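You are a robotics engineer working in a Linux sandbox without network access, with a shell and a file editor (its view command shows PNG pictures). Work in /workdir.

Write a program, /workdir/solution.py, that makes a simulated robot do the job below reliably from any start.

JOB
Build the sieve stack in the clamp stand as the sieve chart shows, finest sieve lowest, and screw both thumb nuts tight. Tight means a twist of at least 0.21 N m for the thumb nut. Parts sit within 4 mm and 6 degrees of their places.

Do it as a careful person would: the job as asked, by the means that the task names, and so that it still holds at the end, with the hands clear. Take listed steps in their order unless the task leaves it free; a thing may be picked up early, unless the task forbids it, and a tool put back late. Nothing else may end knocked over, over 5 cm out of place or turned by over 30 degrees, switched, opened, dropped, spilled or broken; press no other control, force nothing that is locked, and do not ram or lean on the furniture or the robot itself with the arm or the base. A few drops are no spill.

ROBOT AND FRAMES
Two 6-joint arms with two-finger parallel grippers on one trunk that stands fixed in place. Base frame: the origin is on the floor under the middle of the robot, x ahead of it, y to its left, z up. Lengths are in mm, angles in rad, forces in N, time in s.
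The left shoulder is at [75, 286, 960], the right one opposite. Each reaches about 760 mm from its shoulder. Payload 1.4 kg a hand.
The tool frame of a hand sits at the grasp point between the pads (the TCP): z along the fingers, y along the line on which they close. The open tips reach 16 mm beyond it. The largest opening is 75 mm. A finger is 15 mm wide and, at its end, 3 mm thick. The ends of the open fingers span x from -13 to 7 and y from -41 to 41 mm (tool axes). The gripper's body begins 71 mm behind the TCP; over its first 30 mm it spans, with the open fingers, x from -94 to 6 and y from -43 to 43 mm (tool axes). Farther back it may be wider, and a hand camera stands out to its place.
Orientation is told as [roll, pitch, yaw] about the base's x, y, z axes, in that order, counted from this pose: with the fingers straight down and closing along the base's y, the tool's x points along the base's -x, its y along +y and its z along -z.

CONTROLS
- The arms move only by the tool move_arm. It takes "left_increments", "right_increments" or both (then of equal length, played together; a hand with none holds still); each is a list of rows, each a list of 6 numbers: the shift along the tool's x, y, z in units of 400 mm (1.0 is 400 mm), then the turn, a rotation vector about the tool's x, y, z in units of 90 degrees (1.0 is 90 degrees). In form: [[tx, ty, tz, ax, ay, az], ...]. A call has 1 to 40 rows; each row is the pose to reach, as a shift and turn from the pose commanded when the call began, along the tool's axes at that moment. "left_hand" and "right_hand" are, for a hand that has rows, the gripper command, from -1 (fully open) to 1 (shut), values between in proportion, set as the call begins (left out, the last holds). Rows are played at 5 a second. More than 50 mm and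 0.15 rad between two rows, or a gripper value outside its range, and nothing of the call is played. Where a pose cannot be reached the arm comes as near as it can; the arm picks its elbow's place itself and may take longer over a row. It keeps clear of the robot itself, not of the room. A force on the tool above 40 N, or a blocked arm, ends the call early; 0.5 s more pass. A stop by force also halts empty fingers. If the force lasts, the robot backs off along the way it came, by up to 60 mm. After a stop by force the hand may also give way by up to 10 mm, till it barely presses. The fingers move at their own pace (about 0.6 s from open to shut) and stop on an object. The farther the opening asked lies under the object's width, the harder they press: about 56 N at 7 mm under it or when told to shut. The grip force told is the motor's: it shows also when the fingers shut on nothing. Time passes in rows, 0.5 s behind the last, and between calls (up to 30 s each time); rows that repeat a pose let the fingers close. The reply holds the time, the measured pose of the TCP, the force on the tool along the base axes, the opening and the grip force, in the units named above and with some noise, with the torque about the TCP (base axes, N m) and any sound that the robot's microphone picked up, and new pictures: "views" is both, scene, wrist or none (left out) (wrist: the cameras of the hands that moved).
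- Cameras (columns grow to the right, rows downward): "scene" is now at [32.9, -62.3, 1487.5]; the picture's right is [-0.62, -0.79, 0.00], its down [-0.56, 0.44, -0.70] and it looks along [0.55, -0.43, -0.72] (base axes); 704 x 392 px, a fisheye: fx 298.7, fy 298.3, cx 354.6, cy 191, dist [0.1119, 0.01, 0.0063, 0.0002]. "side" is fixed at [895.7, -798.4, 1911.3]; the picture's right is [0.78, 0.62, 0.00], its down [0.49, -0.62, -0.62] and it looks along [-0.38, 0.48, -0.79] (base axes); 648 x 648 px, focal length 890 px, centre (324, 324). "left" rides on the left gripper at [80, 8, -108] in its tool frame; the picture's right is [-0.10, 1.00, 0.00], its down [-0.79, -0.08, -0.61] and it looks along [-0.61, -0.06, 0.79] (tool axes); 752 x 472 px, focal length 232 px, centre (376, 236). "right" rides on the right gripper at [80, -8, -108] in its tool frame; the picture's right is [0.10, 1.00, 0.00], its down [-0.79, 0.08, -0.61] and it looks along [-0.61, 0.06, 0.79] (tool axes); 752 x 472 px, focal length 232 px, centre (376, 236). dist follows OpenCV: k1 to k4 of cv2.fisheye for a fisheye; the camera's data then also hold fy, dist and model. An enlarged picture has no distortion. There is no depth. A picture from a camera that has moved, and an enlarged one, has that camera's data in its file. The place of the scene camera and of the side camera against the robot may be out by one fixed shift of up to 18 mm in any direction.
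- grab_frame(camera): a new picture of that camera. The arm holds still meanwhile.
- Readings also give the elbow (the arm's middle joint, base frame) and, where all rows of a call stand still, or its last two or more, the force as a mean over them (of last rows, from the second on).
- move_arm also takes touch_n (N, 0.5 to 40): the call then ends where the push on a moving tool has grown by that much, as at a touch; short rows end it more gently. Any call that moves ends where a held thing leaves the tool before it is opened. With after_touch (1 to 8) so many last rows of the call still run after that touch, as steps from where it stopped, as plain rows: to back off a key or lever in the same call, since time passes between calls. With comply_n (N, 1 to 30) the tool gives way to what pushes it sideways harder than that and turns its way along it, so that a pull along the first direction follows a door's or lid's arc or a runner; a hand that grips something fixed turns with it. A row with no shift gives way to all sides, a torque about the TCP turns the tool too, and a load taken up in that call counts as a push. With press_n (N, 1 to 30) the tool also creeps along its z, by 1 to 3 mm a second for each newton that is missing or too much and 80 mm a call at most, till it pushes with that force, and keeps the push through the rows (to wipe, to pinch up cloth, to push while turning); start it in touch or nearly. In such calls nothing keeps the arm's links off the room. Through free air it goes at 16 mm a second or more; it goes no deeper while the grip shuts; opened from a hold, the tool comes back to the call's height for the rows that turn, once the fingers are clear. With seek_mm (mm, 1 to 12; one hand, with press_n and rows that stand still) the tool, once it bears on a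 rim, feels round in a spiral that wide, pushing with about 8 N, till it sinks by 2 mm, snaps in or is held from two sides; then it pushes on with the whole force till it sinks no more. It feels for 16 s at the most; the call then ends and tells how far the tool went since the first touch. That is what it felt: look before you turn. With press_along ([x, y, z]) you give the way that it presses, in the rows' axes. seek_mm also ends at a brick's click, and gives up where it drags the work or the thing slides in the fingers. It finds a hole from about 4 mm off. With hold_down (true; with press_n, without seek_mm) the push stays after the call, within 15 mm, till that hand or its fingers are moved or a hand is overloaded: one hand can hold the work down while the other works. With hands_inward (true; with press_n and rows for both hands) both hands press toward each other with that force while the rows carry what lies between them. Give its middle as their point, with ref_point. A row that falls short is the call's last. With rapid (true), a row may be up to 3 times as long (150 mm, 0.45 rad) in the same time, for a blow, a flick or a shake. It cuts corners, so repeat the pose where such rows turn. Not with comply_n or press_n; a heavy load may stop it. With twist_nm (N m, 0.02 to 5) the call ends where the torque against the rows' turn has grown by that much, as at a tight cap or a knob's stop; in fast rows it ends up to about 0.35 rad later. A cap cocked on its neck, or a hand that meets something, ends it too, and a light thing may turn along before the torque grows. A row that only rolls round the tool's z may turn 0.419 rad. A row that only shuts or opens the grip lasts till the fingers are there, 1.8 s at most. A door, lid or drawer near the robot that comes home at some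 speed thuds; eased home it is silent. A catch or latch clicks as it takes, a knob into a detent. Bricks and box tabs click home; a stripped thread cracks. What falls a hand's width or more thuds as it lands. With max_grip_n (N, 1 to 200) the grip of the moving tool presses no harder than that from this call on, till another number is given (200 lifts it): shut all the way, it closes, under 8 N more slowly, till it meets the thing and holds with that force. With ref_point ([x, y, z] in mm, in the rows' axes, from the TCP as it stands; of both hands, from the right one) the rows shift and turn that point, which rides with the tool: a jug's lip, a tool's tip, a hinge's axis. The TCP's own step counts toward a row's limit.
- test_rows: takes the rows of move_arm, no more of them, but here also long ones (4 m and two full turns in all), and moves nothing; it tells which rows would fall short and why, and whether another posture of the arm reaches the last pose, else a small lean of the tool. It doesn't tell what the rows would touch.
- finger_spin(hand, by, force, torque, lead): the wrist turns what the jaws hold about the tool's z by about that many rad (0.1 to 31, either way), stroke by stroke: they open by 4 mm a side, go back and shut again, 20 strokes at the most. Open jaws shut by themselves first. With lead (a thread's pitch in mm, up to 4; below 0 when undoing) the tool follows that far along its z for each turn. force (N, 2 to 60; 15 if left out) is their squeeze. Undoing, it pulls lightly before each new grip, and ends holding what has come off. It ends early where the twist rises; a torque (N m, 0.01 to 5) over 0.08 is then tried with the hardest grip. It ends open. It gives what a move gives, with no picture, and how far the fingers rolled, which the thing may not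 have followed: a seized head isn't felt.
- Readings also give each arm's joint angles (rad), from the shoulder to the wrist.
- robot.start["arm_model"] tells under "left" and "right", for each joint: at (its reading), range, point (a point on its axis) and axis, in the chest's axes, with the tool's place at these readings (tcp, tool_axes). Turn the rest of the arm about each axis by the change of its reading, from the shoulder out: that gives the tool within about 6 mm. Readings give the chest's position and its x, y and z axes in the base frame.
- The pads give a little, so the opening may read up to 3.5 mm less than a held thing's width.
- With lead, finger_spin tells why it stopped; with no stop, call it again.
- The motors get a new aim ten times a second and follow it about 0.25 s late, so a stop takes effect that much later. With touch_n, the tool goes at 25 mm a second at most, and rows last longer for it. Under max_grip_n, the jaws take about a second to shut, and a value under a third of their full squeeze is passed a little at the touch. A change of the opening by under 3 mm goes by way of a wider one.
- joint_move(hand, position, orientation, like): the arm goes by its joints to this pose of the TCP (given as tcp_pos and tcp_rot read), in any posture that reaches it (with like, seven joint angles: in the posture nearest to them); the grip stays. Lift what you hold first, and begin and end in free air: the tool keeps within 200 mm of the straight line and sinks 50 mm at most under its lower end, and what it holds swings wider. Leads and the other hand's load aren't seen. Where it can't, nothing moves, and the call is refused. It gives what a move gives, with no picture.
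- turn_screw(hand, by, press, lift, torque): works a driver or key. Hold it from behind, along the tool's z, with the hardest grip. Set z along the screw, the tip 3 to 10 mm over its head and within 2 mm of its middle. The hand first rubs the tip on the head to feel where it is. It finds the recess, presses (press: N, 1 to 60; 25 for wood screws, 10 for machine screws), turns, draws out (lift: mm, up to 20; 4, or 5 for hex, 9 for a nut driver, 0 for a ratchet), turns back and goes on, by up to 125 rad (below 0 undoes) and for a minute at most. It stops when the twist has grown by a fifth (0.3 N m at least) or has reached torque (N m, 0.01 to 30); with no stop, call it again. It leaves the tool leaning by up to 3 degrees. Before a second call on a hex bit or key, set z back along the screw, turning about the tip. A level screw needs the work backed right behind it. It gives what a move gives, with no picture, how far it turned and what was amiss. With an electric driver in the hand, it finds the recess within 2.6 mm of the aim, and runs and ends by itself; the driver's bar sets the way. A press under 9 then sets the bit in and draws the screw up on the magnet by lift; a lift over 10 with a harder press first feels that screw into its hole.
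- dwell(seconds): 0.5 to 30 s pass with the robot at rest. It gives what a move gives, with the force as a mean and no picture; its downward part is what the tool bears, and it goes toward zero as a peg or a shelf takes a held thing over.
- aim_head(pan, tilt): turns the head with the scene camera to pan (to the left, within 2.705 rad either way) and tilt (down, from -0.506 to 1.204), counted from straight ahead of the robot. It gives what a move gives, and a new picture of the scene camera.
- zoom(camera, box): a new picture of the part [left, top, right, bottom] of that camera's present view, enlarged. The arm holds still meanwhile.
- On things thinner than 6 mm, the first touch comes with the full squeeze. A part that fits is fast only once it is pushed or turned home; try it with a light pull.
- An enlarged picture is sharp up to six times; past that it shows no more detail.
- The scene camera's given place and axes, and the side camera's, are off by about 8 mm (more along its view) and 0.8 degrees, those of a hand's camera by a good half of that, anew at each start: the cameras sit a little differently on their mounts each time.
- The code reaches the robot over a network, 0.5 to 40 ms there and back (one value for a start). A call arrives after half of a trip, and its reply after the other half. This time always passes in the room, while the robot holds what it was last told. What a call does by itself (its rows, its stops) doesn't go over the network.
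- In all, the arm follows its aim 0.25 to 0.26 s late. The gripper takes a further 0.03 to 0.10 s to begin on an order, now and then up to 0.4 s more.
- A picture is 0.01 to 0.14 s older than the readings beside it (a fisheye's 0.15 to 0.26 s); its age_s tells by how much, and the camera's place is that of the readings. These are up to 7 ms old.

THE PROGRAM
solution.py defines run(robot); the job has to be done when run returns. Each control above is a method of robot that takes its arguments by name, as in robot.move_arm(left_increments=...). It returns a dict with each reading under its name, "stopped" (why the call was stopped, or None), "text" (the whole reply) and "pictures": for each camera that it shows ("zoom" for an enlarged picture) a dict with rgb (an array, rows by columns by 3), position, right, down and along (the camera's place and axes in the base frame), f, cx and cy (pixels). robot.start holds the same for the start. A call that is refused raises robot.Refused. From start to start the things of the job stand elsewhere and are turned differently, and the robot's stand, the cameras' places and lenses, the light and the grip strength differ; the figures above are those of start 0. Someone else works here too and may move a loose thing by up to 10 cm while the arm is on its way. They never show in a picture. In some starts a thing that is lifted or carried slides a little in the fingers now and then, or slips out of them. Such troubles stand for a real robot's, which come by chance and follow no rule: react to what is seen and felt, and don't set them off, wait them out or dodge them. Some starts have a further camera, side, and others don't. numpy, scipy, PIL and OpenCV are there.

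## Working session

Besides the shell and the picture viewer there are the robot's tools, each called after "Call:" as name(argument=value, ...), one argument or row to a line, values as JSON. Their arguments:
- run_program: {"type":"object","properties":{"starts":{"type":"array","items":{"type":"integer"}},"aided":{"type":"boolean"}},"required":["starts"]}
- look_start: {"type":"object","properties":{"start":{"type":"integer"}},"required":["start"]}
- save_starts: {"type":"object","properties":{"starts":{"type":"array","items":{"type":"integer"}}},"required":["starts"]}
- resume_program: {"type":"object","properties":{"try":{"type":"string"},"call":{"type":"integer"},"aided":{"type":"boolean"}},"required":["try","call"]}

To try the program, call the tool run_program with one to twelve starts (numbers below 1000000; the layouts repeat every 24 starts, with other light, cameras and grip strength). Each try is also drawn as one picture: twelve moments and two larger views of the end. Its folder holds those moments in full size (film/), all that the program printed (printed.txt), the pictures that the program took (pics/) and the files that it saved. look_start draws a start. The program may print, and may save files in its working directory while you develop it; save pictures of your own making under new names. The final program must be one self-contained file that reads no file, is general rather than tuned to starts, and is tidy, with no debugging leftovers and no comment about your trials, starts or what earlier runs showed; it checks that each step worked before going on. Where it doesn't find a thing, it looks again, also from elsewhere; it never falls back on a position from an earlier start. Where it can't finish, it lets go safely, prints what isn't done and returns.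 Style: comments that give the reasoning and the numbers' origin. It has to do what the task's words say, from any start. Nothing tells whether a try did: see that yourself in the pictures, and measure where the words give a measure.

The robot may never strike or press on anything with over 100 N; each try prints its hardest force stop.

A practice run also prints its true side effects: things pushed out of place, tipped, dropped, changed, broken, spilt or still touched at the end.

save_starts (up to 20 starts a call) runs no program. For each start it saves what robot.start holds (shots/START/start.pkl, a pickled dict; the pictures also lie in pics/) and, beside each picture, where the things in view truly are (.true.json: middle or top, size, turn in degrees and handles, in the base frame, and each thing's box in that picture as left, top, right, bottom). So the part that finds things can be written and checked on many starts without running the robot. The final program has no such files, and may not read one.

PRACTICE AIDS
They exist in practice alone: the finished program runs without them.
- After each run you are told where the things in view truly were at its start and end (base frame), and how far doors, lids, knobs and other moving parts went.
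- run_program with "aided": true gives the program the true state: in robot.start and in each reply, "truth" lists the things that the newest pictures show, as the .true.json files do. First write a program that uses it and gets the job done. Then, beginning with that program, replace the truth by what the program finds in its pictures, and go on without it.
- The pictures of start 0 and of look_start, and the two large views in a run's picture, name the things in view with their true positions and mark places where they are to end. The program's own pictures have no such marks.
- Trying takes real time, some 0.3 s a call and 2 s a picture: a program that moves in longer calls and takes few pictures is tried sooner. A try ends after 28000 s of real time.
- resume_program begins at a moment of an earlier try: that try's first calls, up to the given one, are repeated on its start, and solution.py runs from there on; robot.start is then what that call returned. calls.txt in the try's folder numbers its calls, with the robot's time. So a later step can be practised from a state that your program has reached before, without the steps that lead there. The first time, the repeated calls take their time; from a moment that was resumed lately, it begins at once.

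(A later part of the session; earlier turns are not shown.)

View /tmp/s.png

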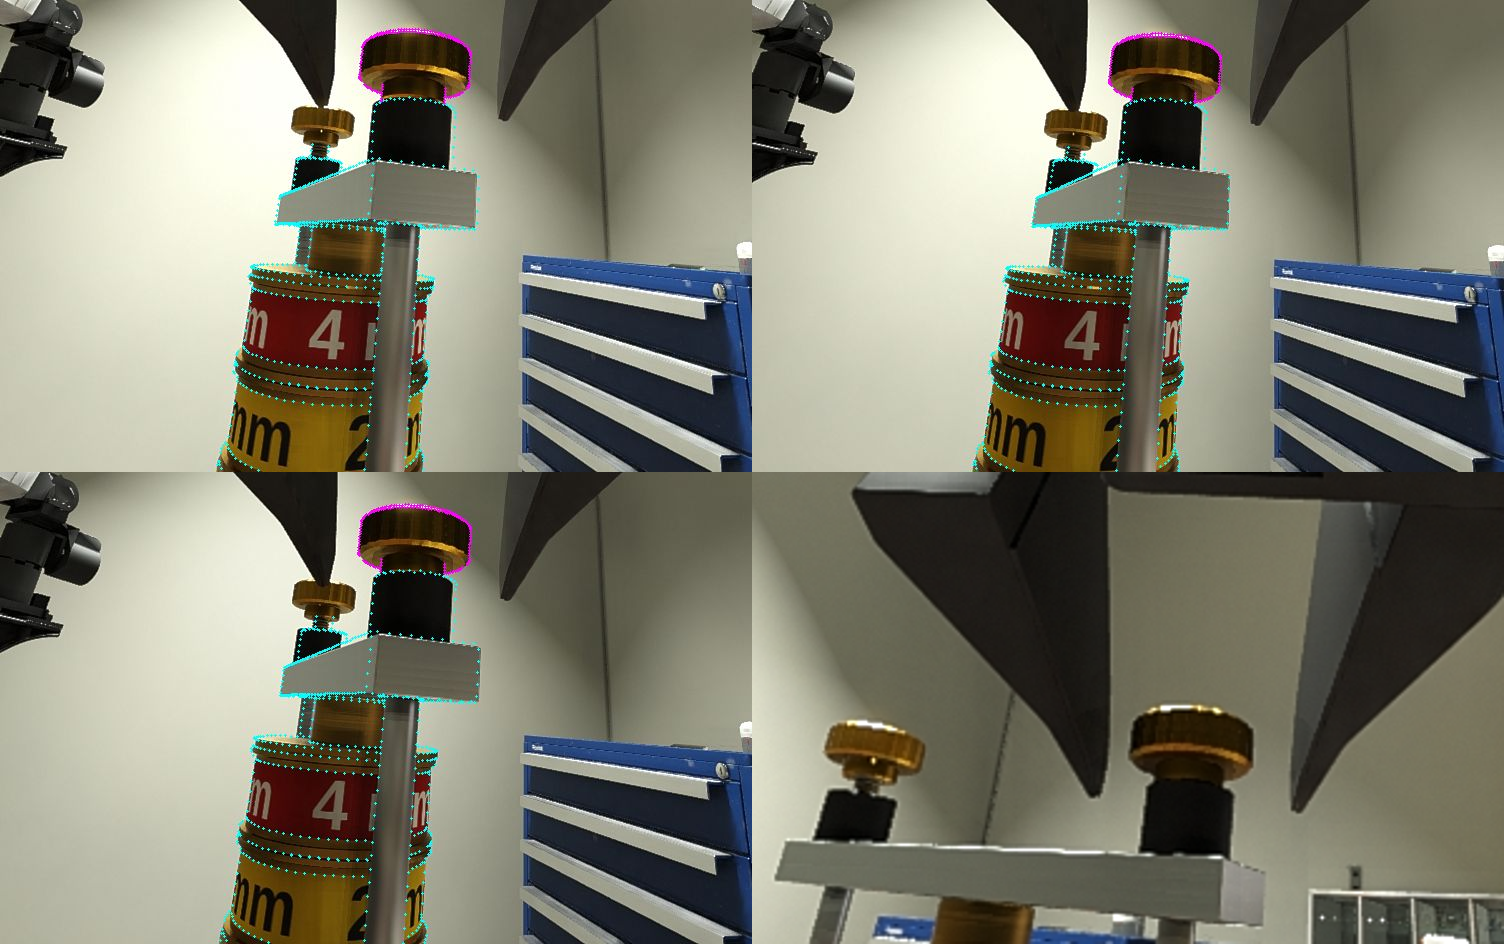

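```bash
cd /workdir && wc -l src/*.py dev/*.py && cat src/a_base.py src/b_shapes.py
```

```text
    82 src/a_base.py
   195 src/b_shapes.py
   167 src/c_vision.py
   146 src/d_survey.py
   260 src/e_arm.py
    75 src/f_plan.py
   276 src/g_job.py
    27 dev/e1.py
    18 dev/e2.py
    30 dev/e3.py
    28 dev/e4.py
    27 dev/e5.py
    43 dev/e6.py
     7 dev/e7.py
    52 dev/e8.py
    26 dev/e9.py
    11 dev/fs.py
    87 dev/harness.py
     8 dev/hz.py
    32 dev/kin.py
    13 dev/lay.py
    16 dev/m1.py
    28 dev/m2.py
    60 dev/m3.py
    42 dev/m4.py
     5 dev/notes.py
    33 dev/pnp.py
    22 dev/prof.py
    19 dev/refit.py
     9 dev/sheet.py
    27 dev/tplan.py
    18 dev/tsurvey.py
    17 dev/util.py
    32 dev/v.py
    61 dev/xbase.py
  1999 total
"""Build the sieve stack in the clamp stand and tighten both thumb nuts.

The head camera finds the parts. Every grip and every fit is then guided by the
camera of the working hand, since the arm's readings are further off (some mm,
2 to 6 degrees) than the fits allow (1.5 to 2.5 mm). Lengths are in mm, angles
in rad, and a pose is a pair (position, axes as the columns of a matrix).
"""
import functools
import itertools

import cv2
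import numpy as np
from scipy.optimize import linear_sum_assignment
from scipy.spatial import ConvexHull
from scipy.spatial.transform import Rotation

DEG = np.pi / 180
X, Y, Z = np.eye(3)
LEVEL = np.eye(3)
FINGERS_DOWN = np.diag([-1.0, 1.0, -1.0])


class Trouble(Exception):
    """A step did not work; the text says what was seen or felt."""


def turn(vector):
    return Rotation.from_rotvec(vector).as_matrix()


def turn_vector(axes):
    return Rotation.from_matrix(axes).as_rotvec()


def turn_onto(a, b):
    """The smallest rotation that takes the unit vector a onto b."""
    axis = np.cross(a, b)
    return turn(unit(axis) * np.arctan2(norm(axis), a @ b))


def norm(v):
    return np.linalg.norm(v, axis=-1)


def unit(v):
    return v / (norm(v)[..., None] + 1e-12)


def flat(v):
    return v * (1, 1, 0)


def bearing(v):
    return np.arctan2(v[1], v[0])


def ahead(yaw):
    return np.array([np.cos(yaw), np.sin(yaw), 0.0])


def wrap(angle, period=2 * np.pi):
    return (angle + period / 2) % period - period / 2


def lean(axes):
    return np.arccos(np.clip(axes[2, 2], -1, 1))


def compose(a, b):
    """Pose b, given in the frame of pose a, in the frame that a is given in."""
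    return a[0] + a[1] @ b[0], a[1] @ b[1]


def inverse(pose):
    return -pose[1].T @ pose[0], pose[1].T


def hand_axes(yaw, tilt):
    """Tool axes with the fingers leaning by tilt from straight down toward yaw."""
    return turn(Z * yaw) @ turn(-Y * tilt) @ FINGERS_DOWN


# ---------------------------------------------------------------------------
# Shapes: each body tells which edges it shows to an eye, and what it hides.
# ---------------------------------------------------------------------------

class Turned:
    """A body of revolution. The profile (r, z) runs up the outside and back
    down the inside; creases numbers the corners that show even face on."""

    def __init__(self, profile, creases):
        self.start = np.array(profile, float)
        self.end = np.roll(self.start, -1, 0)
        self.normal = unit((self.end - self.start)[:, ::-1] * (1, -1))
        self.creases = creases

    def edges(self, eye, step):
        reach, facing = norm(eye[:2]) + 1e-9, bearing(eye)
        for i, (r, z) in enumerate(self.start):
            before, after = self.normal[i - 1], self.normal[i]
            if r > 0:
                angle = np.arange(0, 2 * np.pi, step / r)
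                view = np.c_[reach * np.cos(angle - facing) - r, np.full(len(angle), eye[2] - z)]
                fronts = (view @ before > 0).astype(int) + (view @ after > 0)
                convex = before[0] * after[1] > before[1] * after[0]
                angle = angle[(fronts == 1) & convex | (fronts == 2) & (i in self.creases)]
                out = np.c_[np.cos(angle), np.sin(angle), 0 * angle]
                yield r * out + z * Z, np.cross(Z, out)
            # A wall's outline runs where the view grazes it.
            length = norm(self.end[i] - self.start[i])
            if after[0] > 0.5 and length > 2:
                cosine = (r - after[1] / after[0] * (eye[2] - z)) / reach
                for side in (-1, 1) if abs(cosine) < 1 else ():
                    out = ahead(facing + side * np.arccos(cosine))
                    along = after[0] * Z - after[1] * out
                    yield line_points(r * out + z * Z, along, length, step)

    def hides(self, points, eye):
        ray = unit(eye - points)[:, None]
        p = points[:, None]
        (r0, z0), (r1, z1) = self.start.T, self.end.T
        level = z0 == z1
        slope = (r1 - r0) / np.where(level, 1, z1 - z0)
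        # Hits within 1.5 mm are the edge's own surface.
        near, far = 1.5, norm(eye - points)[:, None]
        with np.errstate(all="ignore"):
            t = (z0 - p[..., 2]) / ray[..., 2]
            r = norm(p[..., :2] + t[..., None] * ray[..., :2])
            hit = level & (t > near) & (t < far) & ((r - r0) * (r - r1) < 0)
            radius, growth = r0 + slope * (p[..., 2] - z0), slope * ray[..., 2]
            a = (ray[..., :2] ** 2).sum(-1) - growth ** 2
            b = (ray[..., :2] * p[..., :2]).sum(-1) - radius * growth
            root = np.sqrt(b * b - a * ((p[..., :2] ** 2).sum(-1) - radius ** 2))
            for t in ((root - b) / a, (-root - b) / a):
                z = p[..., 2] + t * ray[..., 2]
                hit |= ~level & (t > near) & (t < far) & ((z - z0) * (z - z1) < 0)
        return hit.any(1)


class Hull:
    """A convex body that only hides things."""

    def __init__(self, corners):
        self.planes = ConvexHull(corners).equations

    def edges(self, eye, step):
        return ()

    def hides(self, points, eye):
        depth = points @ self.planes[:, :3].T + self.planes[:, 3]
        rate = unit(eye - points) @ self.planes[:, :3].T + 1e-12
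        t = -depth / rate
        enter = np.where(rate < 0, t, 1.5).max(1)
        return np.where(rate > 0, t, 1e9).min(1) > enter + 0.1


class Block(Hull):
    """A box with upright bores, given as (x, radius)."""

    def __init__(self, size, bores=()):
        self.half = np.array(size) / 2
        self.middle = self.half * Z
        self.bores = bores
        super().__init__([self.middle + self.half * s for s in itertools.product((-1, 1), repeat=3)])

    def edges(self, eye, step):
        eye = eye - self.middle
        for k, s, t in itertools.product(range(3), (-1, 1), (-1, 1)):
            i, j = (k + 1) % 3, (k + 2) % 3
            if s * eye[i] > self.half[i] or t * eye[j] > self.half[j]:
                corner = self.middle + self.half * (s * LEVEL[i] + t * LEVEL[j] - LEVEL[k])
                yield line_points(corner, LEVEL[k], 2 * self.half[k], step)
        for x, r in self.bores if abs(eye[2]) > self.half[2] else ():
            angle = np.arange(0, 2 * np.pi, step / r / 2)
            out = np.c_[np.cos(angle), np.sin(angle), 0 * angle]
            yield self.middle + x * X + np.sign(eye[2]) * self.half * Z + r * out, np.cross(Z, out)


class Wire:
    """A fixed outline, for a body that is always seen from the same side."""

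    def __init__(self, corners):
        self.corners = np.array(corners, float)

    def edges(self, eye, step):
        return [line_points(a, unit(b - a), norm(b - a), step) for a, b in itertools.pairwise(self.corners)]

    def hides(self, points, eye):
        return np.zeros(len(points), bool)


class Shifted:
    """A body set at another place."""

    def __init__(self, body, at):
        self.body, self.at = body, at

    def edges(self, eye, step):
        return [(points + self.at, tangents) for points, tangents in self.body.edges(eye - self.at, step)]

    def hides(self, points, eye):
        return self.body.hides(points - self.at, eye - self.at)


def line_points(start, along, length, step):
    n = max(1, round(length / step))
    return start + np.outer((np.arange(n) + 0.5) * length / n, along), np.tile(along, (n, 1))


class Shape:
    """Bodies that move as one. step is the spacing of the edge samples, and posts
    are upright cylinders (x, y, radius, height) that cover it, to keep clear of."""

    def __init__(self, bodies, step, posts=()):
        self.bodies, self.step, self.posts = bodies, step, posts

    def joined(self, other, at):
        """This shape with another one set on it."""
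        return Shape(self.bodies + [Shifted(body, at) for body in other.bodies], self.step,
                     self.posts + [(x + at[0], y + at[1], r, top + at[2]) for x, y, r, top in other.posts])

    def hides(self, pose, points, eye):
        points, eye = (points - pose[0]) @ pose[1], (eye - pose[0]) @ pose[1]
        return np.any([body.hides(points, eye) for body in self.bodies], 0)

    def edges(self, pose, eye, others=()):
        """Points and tangents, in the shape's frame, of the edges that the eye
        sees past the shape itself and past others, a list of (shape, pose)."""
        found = [e for body in self.bodies for e in body.edges((eye - pose[0]) @ pose[1], self.step)]
        points, tangents = (np.concatenate(part) for part in zip(*found))
        for shape, where in [(self, pose), *others]:
            seen = ~shape.hides(where, pose[0] + points @ pose[1].T, eye)
            points, tangents = points[seen], tangents[seen]
        return points, tangents


# The parts' sizes, as measured on the parts. Each frame sits under the middle
# of its part; the bar's and the stand's x runs through both holes or rods.
ROD_X, ROD_TOP, PLATE_TOP = 58.0, 246.0, 14.0
SPIGOT = 6.0  # how deep a sieve or the lid sits in the sieve below
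PITCH = 30.0 - SPIGOT
LID_SEAT = PLATE_TOP + 7 * PITCH
BAR_SEAT = LID_SEAT + 22
SLEEVE_SEAT = BAR_SEAT + 12
NUT_SEAT = SLEEVE_SEAT + 16
THREAD_START = ROD_TOP - 7  # a nut slides on this far before its thread takes

ROD = Turned([(0, PLATE_TOP), (4, PLATE_TOP), (4, 218), (3.7, 218), (3.7, 245), (2.7, ROD_TOP), (0, ROD_TOP)], (2,))
RING = Turned([(26.8, PLATE_TOP), (30.5, PLATE_TOP), (30.5, 19), (26.8, 19)], range(4))
RODS = Shape([Shifted(ROD, -ROD_X * X), Shifted(ROD, ROD_X * X)], 1.0)
STAND = Shape(RODS.bodies + [Shifted(Block((149.5, 75, 12)), 2 * Z), RING], 2.5,
              [(x, y, 29, 19) for x in (-52, 0, 52) for y in (-15, 15)]
              + [(x, 0, 4, ROD_TOP) for x in (-ROD_X, ROD_X)])
SIEVE = Shape([Turned([(0, 0), (23.7, 0), (25.8, 2.2), (25.8, 6), (28, 6), (29, 6.7), (29, 7.9), (27.4, 9.1),
                       (27.4, 10.4), (27.4, 26.3), (29, 28.2), (29, 29), (28.4, 30), (27.2, 30), (26.5, 29.3),
                       (26.5, 7), (0, 7)], (8, 9, 14))], 1.5, [(0, 0, 29, 30)])
LID = Shape([Turned([(0, 0), (24, 0), (25.8, 2.2), (25.8, 6), (29, 6), (29, 8), (12, 8), (12, 21.2), (11.2, 22),
                     (0, 22)], (5, 6, 7))], 1.2, [(0, 0, 29, 8), (0, 0, 12, 22)])
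BAR = Shape([Block((144, 24, 12), [(-ROD_X, 5.15), (ROD_X, 5.15)])], 2.0, [(x, 0, 14, 12) for x in range(-60, 61, 15)])
SLEEVE = Shape([Turned([(5, 0), (9.5, 0), (10, 0.5), (10, 15.5), (9.5, 16), (5, 16)], (3, 5))],
               0.6, [(0, 0, 10, 16)])
NUT = Shape([Turned([(4.2, 0), (7.5, 0), (8, 0.5), (8, 5), (13, 5), (14, 6), (14, 14), (13, 15), (4.2, 15)],
                    (6, 8))], 0.7, [(0, 0, 14, 15)])

# A finger in the tool frame: corners (x, z) of its wedge, and its thickness at each.
FINGER = [(7, 16, 2.5), (-4.5, 16, 2.5), (-55, -45, 20), (-92, -55, 24), (-92, -65, 26), (7, -65, 26)]
# The outline that the fully open fingers show to their own camera.
FINGERTIPS = Shape([Wire(np.array([(7, 44.9, -12), (7, 43, -1.6), (7, 40, 15), (7, 37.5, 16), (-4.5, 37.5, 16),
                                   (-18, 37.5, 0.9)]) * (1, side, 1)) for side in (-1, 1)], 0.5)


def gripper(gap):
    """The fingers at this opening, and the body behind them."""
    return Shape([Hull([(x, side * (gap / 2 + k * thick), z) for x, z, thick in FINGER for k in (0, 1)])
                  for side in (-1, 1)] + [Hull(list(itertools.product((-94, 6), (-43, 43), (-101, -71))))], 1.0)
```

```bash
cd /workdir && cat src/c_vision.py src/d_survey.py
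```

```text
# ---------------------------------------------------------------------------
# Seeing: lay a shape's edges onto the edges in a picture.
# ---------------------------------------------------------------------------

DIRECTIONS = 12  # edge directions that the coarse search tells apart
ENOUGH_SUPPORT = 0.42  # an outline laid on mere clutter finds edges along a third of its length


class View:
    """A picture and its pinhole camera; axes holds right, down and along as columns."""

    def __init__(self, rgb, eye, axes, f, centre):
        self.rgb, self.eye, self.axes, self.f, self.centre = rgb, eye, axes, f, np.array(centre, float)
        self.smooth = cv2.GaussianBlur(rgb.astype(np.float32), (0, 0), 0.8)

    @classmethod
    def of(cls, picture, change=(np.zeros(3), LEVEL)):
        axes = turn(turn_vector(np.c_[picture["right"], picture["down"], picture["along"]].astype(float)))
        eye, axes = compose(change, (np.array(picture["position"], float), axes))
        return cls(np.asarray(picture["rgb"]), eye, axes, picture["f"], (picture["cx"], picture["cy"]))

    def pixels(self, points):
        local = (points - self.eye) @ self.axes
        return self.centre - 0.5 + self.f * local[..., :2] / np.maximum(local[..., 2:], 1.0)

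    def shows(self, pixels, border=0):
        return ((pixels >= border) & (pixels <= np.array(self.rgb.shape[1::-1]) - 1 - border)).all(-1)

    def colours(self, pixels):
        grid = pixels.reshape(len(pixels), -1, 2).astype(np.float32)
        found = cv2.remap(self.smooth, grid, None, cv2.INTER_LINEAR, borderMode=cv2.BORDER_REPLICATE)
        return found.reshape(*pixels.shape[:-1], 3)

    def outline(self, pose, points, tangents):
        """Where edge points appear, and the edges' normals there."""
        world = pose[0] + points @ pose[1].T
        pixels = self.pixels(world)
        along = unit(self.pixels(world + 0.1 * tangents @ pose[1].T) - pixels)
        return pixels, along[:, ::-1] * (1, -1)

    def edge_maps(self, scale):
        """For each direction, a shrunken map of how clearly an edge runs that way."""
        small = cv2.resize(self.smooth, None, fx=scale, fy=scale, interpolation=cv2.INTER_AREA)
        small = np.log(small + 20)  # so that edges in the shade count too
        gx, gy = (cv2.Sobel(small, cv2.CV_32F, i, 1 - i, scale=1 / 8) for i in (1, 0))
        xx, xy, yy = (gx * gx).sum(-1), (gx * gy).sum(-1), (gy * gy).sum(-1)
        slopes = [np.sqrt(np.abs(c * c * xx + 2 * c * s * xy + s * s * yy))
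                  for c, s, _ in np.float32([ahead(k * np.pi / DIRECTIONS) for k in range(DIRECTIONS)])]
        maps = []
        for k, across in enumerate(slopes):
            clear = np.maximum(across - 1.5 * slopes[k - DIRECTIONS // 2], 0) / (across + 0.08)
            maps.append(cv2.GaussianBlur(clear, (0, 0), 0.7))
        return maps

    def edge_peaks(self, pixels, normals, span):
        """Offsets and clearness (0 to 1) of all edges within span pixels along each normal."""
        offsets = np.arange(-span - 2, span + 3)
        line = pixels[:, None] + offsets[:, None] * normals[:, None]
        sideways = (normals[:, ::-1] * (1, -1))[:, None]
        profile = sum(self.colours(line + k * sideways) for k in (-1.5, 0, 1.5)) / 3
        slope = norm(profile[:, 2:] - profile[:, :-2]) / 2
        before, here, after = slope[:, :-2], slope[:, 1:-1], slope[:, 2:]
        peak = (here >= before) & (here > after)
        exact = offsets[2:-2] + peak * (after - before) / np.maximum(4 * here - 2 * before - 2 * after, 1e-6)
        contrast = (here / (profile[:, 2:-2].mean(-1) + 25)) ** 2
        return exact, peak * contrast / (contrast + 0.06 ** 2)


def direction_bins(normals):
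    return np.round(bearing(normals.T) * DIRECTIONS / np.pi).astype(int) % DIRECTIONS


class Fit:
    """A pose found in pictures. support is the share of the outline that lies on edges."""

    def __init__(self, pose, support):
        self.pose, self.support = pose, support


def refine(views, shape, pose, guess, spread, others=(), start=1.2):
    """Pull the outline onto the edges near it, from start mm away down to a pixel.
    spread (x, y, z, and turns about them) is how far the truth may lie from guess."""
    support = 0.0
    for stage, width in enumerate(start * np.array([1, 1, 0.7, 0.5, 0.35, 0.25, 0.15, 0.1])):
        if stage in (0, 3):
            outlines = [shape.edges(pose, view.eye, others) for view in views]
            shown = [points[view.shows(view.pixels(pose[0] + points @ pose[1].T))]
                     for view, (points, _) in zip(views, outlines)]
            if sum(map(len, shown)) < 15:
                return Fit(pose, 0.0)
            pivot = np.concatenate(shown).mean(0)
        middle = pose[0] + pose[1] @ pivot
        prior = 1 / np.square(spread)
        matrix = np.diag(prior)
        pull = prior * np.r_[guess[0] + guess[1] @ pivot - middle, turn_vector(guess[1] @ pose[1].T)]
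        matches = []
        for view, (points, tangents) in zip(views, outlines):
            pixels, normals = view.outline(pose, points, tangents)
            inside = view.shows(pixels, 4)
            if not inside.any():
                continue
            pixels, normals, world = pixels[inside], normals[inside], pose[0] + points[inside] @ pose[1].T
            sigma = max(width * view.f / norm(middle - view.eye), 0.9)
            offsets, clearness = view.edge_peaks(pixels, normals, int(2.5 * sigma) + 1)
            share = clearness * np.exp(-0.5 * (offsets / sigma) ** 2)
            matches.append(share.max(1))
            miss = (share * offsets).sum(1) / (share.sum(1) + 1e-9)
            # Neighbouring samples err together, so each counts as good to 2 px only.
            weight = share.max(1) / max(2.0, sigma) ** 2
            moves = [*LEVEL, *(np.cross(axis, world - middle) for axis in LEVEL)]
            rates = np.stack([((view.pixels(world + 1e-3 * m) - pixels) * normals).sum(1) / 1e-3 for m in moves], 1)
            matrix += rates.T @ (rates * weight[:, None])
            pull += rates.T @ (miss * weight)
        step = np.linalg.solve(matrix, pull)
        axes = turn(step[3:]) @ pose[1]
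        pose = middle + step[:3] - axes @ pivot, axes
        support = np.concatenate(matches).mean() if matches else 0.0
    return Fit(pose, support)


def locate(views, shape, guess, reach, tilt=2 * DEG, yaw=0.0, others=(), grain=0.8):
    """Find a shape that lies within reach mm, tilt and yaw of guess. All poses are
    tried in steps of grain mm, and the best ones are then refined."""
    view = views[0]
    points, tangents = shape.edges(guess, view.eye, others)
    inside = view.shows(view.pixels(guess[0] + points @ guess[1].T))
    if inside.sum() < 15:
        return Fit(guess, 0.0)
    every = max(1, inside.sum() // 110)
    points, tangents = points[inside][::every], tangents[inside][::every]
    pivot = points.mean(0)
    size = np.percentile(norm(points - pivot), 90)
    middle = guess[0] + guess[1] @ pivot
    distance = norm(middle - view.eye)
    scale = min(1.0, (middle - view.eye) @ view.axes[:, 2] / view.f / grain)
    maps = np.pad(view.edge_maps(scale), ((0, 0), (1, 1), (1, 1)))

    def steps(limit, step):
        n = int(limit / step + 0.5)
        return np.arange(-n, n + 1) * step

    # The steps in depth and angle shift the outline's far points by 1.2 and 2 grains.
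    shifts = np.array(list(itertools.product(*[steps(reach, grain)] * 2, steps(reach, 1.2 * grain * distance / size))))
    shifts = shifts[norm(shifts) < 1.1 * reach] @ turn_onto(Z, unit(middle - view.eye)).T
    angle = 2 * grain / size
    found = []
    for angles in itertools.product(steps(tilt, angle), steps(tilt, angle), steps(yaw, angle)):
        axes = turn(angles) @ guess[1]
        _, normals = view.outline((middle, axes), points - pivot, tangents)
        x, y, z = (np.float32((middle - view.eye + (points - pivot) @ axes.T) @ view.axes).T[:, :, None]
                   + np.float32(shifts @ view.axes).T[:, None])
        u, v = (np.clip(np.int32(w / z * np.float32(view.f * scale) + np.float32(centre * scale + 1)), 0, n - 1)
                for w, centre, n in zip((x, y), view.centre, maps.shape[:0:-1]))
        scores = maps[direction_bins(normals)[:, None], v, u].mean(0)
        found += [(scores[i], middle + shifts[i], axes) for i in np.argsort(-scores)[:12]]
    found.sort(key=lambda f: -f[0])
    spread = np.r_[[reach / 2] * 3, tilt / 2, tilt / 2, yaw / 2] + 1e-4
    tried, fits = [], []
    for score, middle, axes in found:
        if len(fits) == 4 or score < 0.75 * found[0][0]:
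            break
        if all(norm(middle - other) > 3 * grain for other in tried):
            tried.append(middle)
            fits.append(refine(views, shape, (middle - axes @ pivot, axes), guess, spread, others, 1.3 * grain))
    return max(fits, key=lambda fit: fit.support)


# ---------------------------------------------------------------------------
# Finding the parts with the head camera.
# ---------------------------------------------------------------------------

BENCH_AREA = (240, 720, -620, 420)  # x and y limits: what the arms can reach of a bench ahead
BENCH_HEIGHTS = np.arange(690, 871, 15)  # 15 changes a rim's size in the picture by 2 %

# The chart's order from the bottom up, and the colour of each label band in the shade.
BANDS = {"pan": (10, 8, 6), "0.125 mm sieve": (74, 63, 48), "0.25 mm sieve": (37, 18, 54),
         "0.5 mm sieve": (12, 16, 27), "1 mm sieve": (18, 27, 11), "2 mm sieve": (110, 84, 10),
         "4 mm sieve": (50, 10, 6)}

SHAPES = dict.fromkeys(BANDS, SIEVE) | {"stand": STAND, "lid": LID, "bar": BAR, "sleeve": SLEEVE, "nut": NUT}

# For each shape: the height of the face by which it is spotted from above, and
# the turn after which it looks the same again.
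FACES = {SIEVE: (29, 0), STAND: (16, np.pi), BAR: (12, np.pi), LID: (8, 0), NUT: (15, 0), SLEEVE: (16, 0)}
PLAN_SCALE = 0.55  # the search runs at about 1 px a mm, the head camera's sharpness


class Part:
    def __init__(self, name, shape, pose):
        self.name, self.shape, self.pose = name, shape, pose


def fisheye_pixel(picture, point):
    x, y, z = ((point - picture["position"]) @ picture[k] for k in ("right", "down", "along"))
    angle = np.arctan2(np.hypot(x, y), z)
    angle *= 1 + sum(k * angle ** (2 * i + 2) for i, k in enumerate(picture["dist"]))
    return np.array([picture["cx"], picture["cy"]]) + picture["f"] * angle * unit(np.array([x, y]))


def plan_view(tiles, height):
    """Join pictures from one eye into one that looks straight down, at 1.6 px a mm
    on the given level. In it every level circle is a true circle."""
    k, eye, (x0, x1, y0, y1) = 1.6, tiles[0].eye, BENCH_AREA
    size = int(k * (y1 - y0)), int(k * (x1 - x0))
    u, v = np.meshgrid(np.linspace(0, size[0], 3), np.linspace(0, size[1], 3))
    marks = np.stack([x1 - (v + 0.5) / k, y1 - (u + 0.5) / k, 0 * u + height], -1).reshape(-1, 3)
    total = 0
    for tile in tiles:
        rows, columns = (np.minimum(np.arange(n), np.arange(n)[::-1]) for n in tile.rgb.shape[:2])
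        fade = np.minimum(np.minimum.outer(rows, columns), 60).astype(np.float32)[..., None]
        warp = cv2.findHomography(tile.pixels(marks), np.c_[u.ravel(), v.ravel()])[0]
        total = total + cv2.warpPerspective(np.dstack([tile.rgb * fade, fade]), warp, size)
    return View(total[..., :3] / (total[..., 3:] + 1e-6), eye, np.c_[-Y, -X, -Z],
                k * (eye[2] - height), (k * (y1 - eye[1]), k * (x1 - eye[0])))


def slide_scores(maps, pixels, normals, span):
    """The mean edge clearness under an outline, for every shift of it up to span (x, y)."""
    height, width = maps[0].shape
    total = np.zeros((2 * span[1] + 1, 2 * span[0] + 1), np.float32)
    for (u, v), k in zip((np.round(pixels).astype(int) - span).tolist(), direction_bins(normals)):
        u0, v0, u1, v1 = max(u, 0), max(v, 0), min(u + total.shape[1], width), min(v + total.shape[0], height)
        if u0 < u1 and v0 < v1:
            total[v0 - v:v1 - v, u0 - u:u1 - u] += maps[k][v0:v1, u0:u1]
    return total / max(len(pixels), 1)


def peaks(scores, count, apart):
    """The best local maxima of a map, as (score, (x, y))."""
    v, u = np.nonzero(scores >= np.maximum(cv2.dilate(scores, np.ones((2 * apart + 1,) * 2)), 1e-3))
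    return [(scores[v[i], u[i]], np.array([u[i], v[i]])) for i in np.argsort(-scores[v, u])[:count]]


def spot(view, maps, shape, bench, count):
    """Likely poses of a shape on the bench, best first, by its face seen from above."""
    (face, period), scale = FACES[shape], PLAN_SCALE
    points, tangents = shape.edges((np.zeros(3), LEVEL), 1e4 * Z)
    on_face = np.abs(points[:, 2] - face) < 2.1
    middle = np.array([np.mean(BENCH_AREA[:2]), np.mean(BENCH_AREA[2:]), bench])
    span = np.array(maps[0].shape[::-1]) // 2
    mm = (view.eye[2] - bench - face) / view.f / scale
    found = []
    for yaw in np.arange(0, period + 1e-6, 2 * DEG):
        pixels, normals = view.outline((middle, turn(Z * yaw)), points[on_face][::2], tangents[on_face][::2])
        for score, at in peaks(slide_scores(maps, (pixels + 0.5) * scale - 0.5, normals, span), count, 5):
            found.append((score, (middle + view.axes[:, :2] @ (at - span) * mm, turn(Z * yaw))))
    return sorted(found, key=lambda f: -f[0])[:count]


def wall_colours(view, shape, pose, radius, heights):
    """Colours of a round part's near wall at this radius and these heights."""
    facing = bearing((view.eye - pose[0]) @ pose[1])
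    points = pose[0] + np.array([radius * ahead(facing + a) + z * Z
                                 for a in np.linspace(-1, 1, 31) for z in heights]) @ pose[1].T
    pixels = view.pixels(points)
    pixels = pixels[~shape.hides(pose, points, view.eye) & view.shows(pixels)]
    return view.colours(pixels) if len(pixels) else np.full((1, 3), 128.0)


def band_mismatch(view, pose, names):
    """How unlike the named sieves' colours a band is. Hue counts more than
    brightness, and only the best quarter counts, as lettering covers much of it."""
    band = wall_colours(view, SIEVE, pose, 27.4, (13.5, 15, 17, 19, 21, 22.5))
    apart = np.log(band + 12)[:, None] - np.log(np.array([BANDS[name] for name in names]) + 12)
    brighter = apart.mean(-1)
    return np.percentile(np.hypot(norm(apart - brighter[..., None]), 0.45 * brighter), 25, axis=0)


def colour_suits(view, shape, pose):
    """Lid and nuts are brass, with far less blue than the bench; sleeves are black."""
    if shape is SLEEVE:
        return np.median(wall_colours(view, shape, pose, 10, (5, 8, 11))) < 70
    if shape in (LID, NUT):
        wall = (12, (12, 15, 18)) if shape is LID else (14, (8, 10, 12))
        red, _, blue = np.median(wall_colours(view, shape, pose, *wall), 0)
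        return blue < 0.42 * red
    return True


def bench_height(tiles):
    """The rims' known size tells how far away the bench is."""
    view = plan_view(tiles, BENCH_HEIGHTS.mean())
    maps = view.edge_maps(PLAN_SCALE)
    rims = max((spot(view, maps, SIEVE, height, 5) for height in BENCH_HEIGHTS),
               key=lambda rims: sum(score for score, _ in rims))
    return np.median([refine([view], SIEVE, pose, pose, (20, 20, 20, 1e-4, 1e-4, 1e-4)).pose[0][2]
                      for _, pose in rims])


def find_parts(tiles, bench, names, known):
    """Those of the named parts that stand upright on the bench, apart from the known ones."""
    view = plan_view(tiles, bench)
    maps = view.edge_maps(PLAN_SCALE)
    parts = []
    for shape, (_, period) in FACES.items():
        wanted = [name for name in names if SHAPES[name] is shape]
        spread = (3, 3, 0.1, 1e-4, 1e-4, 1e-4 + 0.01 * period)
        likely = spot(view, maps, shape, bench, 5 if period else len(wanted) + 16) if wanted else []
        found = []
        for fit in sorted((refine([view], shape, pose, pose, spread) for _, pose in likely), key=lambda f: -f.support):
            middle = fit.pose[0][None] + 8 * Z
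            taken = any(norm(fit.pose[0] - p.pose[0]) < 18 or p.shape.hides(p.pose, middle, view.eye)[0]
                        for p in known + parts + found)
            if (len(found) < len(wanted) and not taken and fit.support > ENOUGH_SUPPORT
                    and colour_suits(view, shape, fit.pose)):
                found.append(Part(wanted[0], shape, fit.pose))
        if shape is SIEVE and found:
            for i, j in zip(*linear_sum_assignment([band_mismatch(view, p.pose, wanted) for p in found])):
                found[i].name = wanted[j]
        parts += found
    return parts
```

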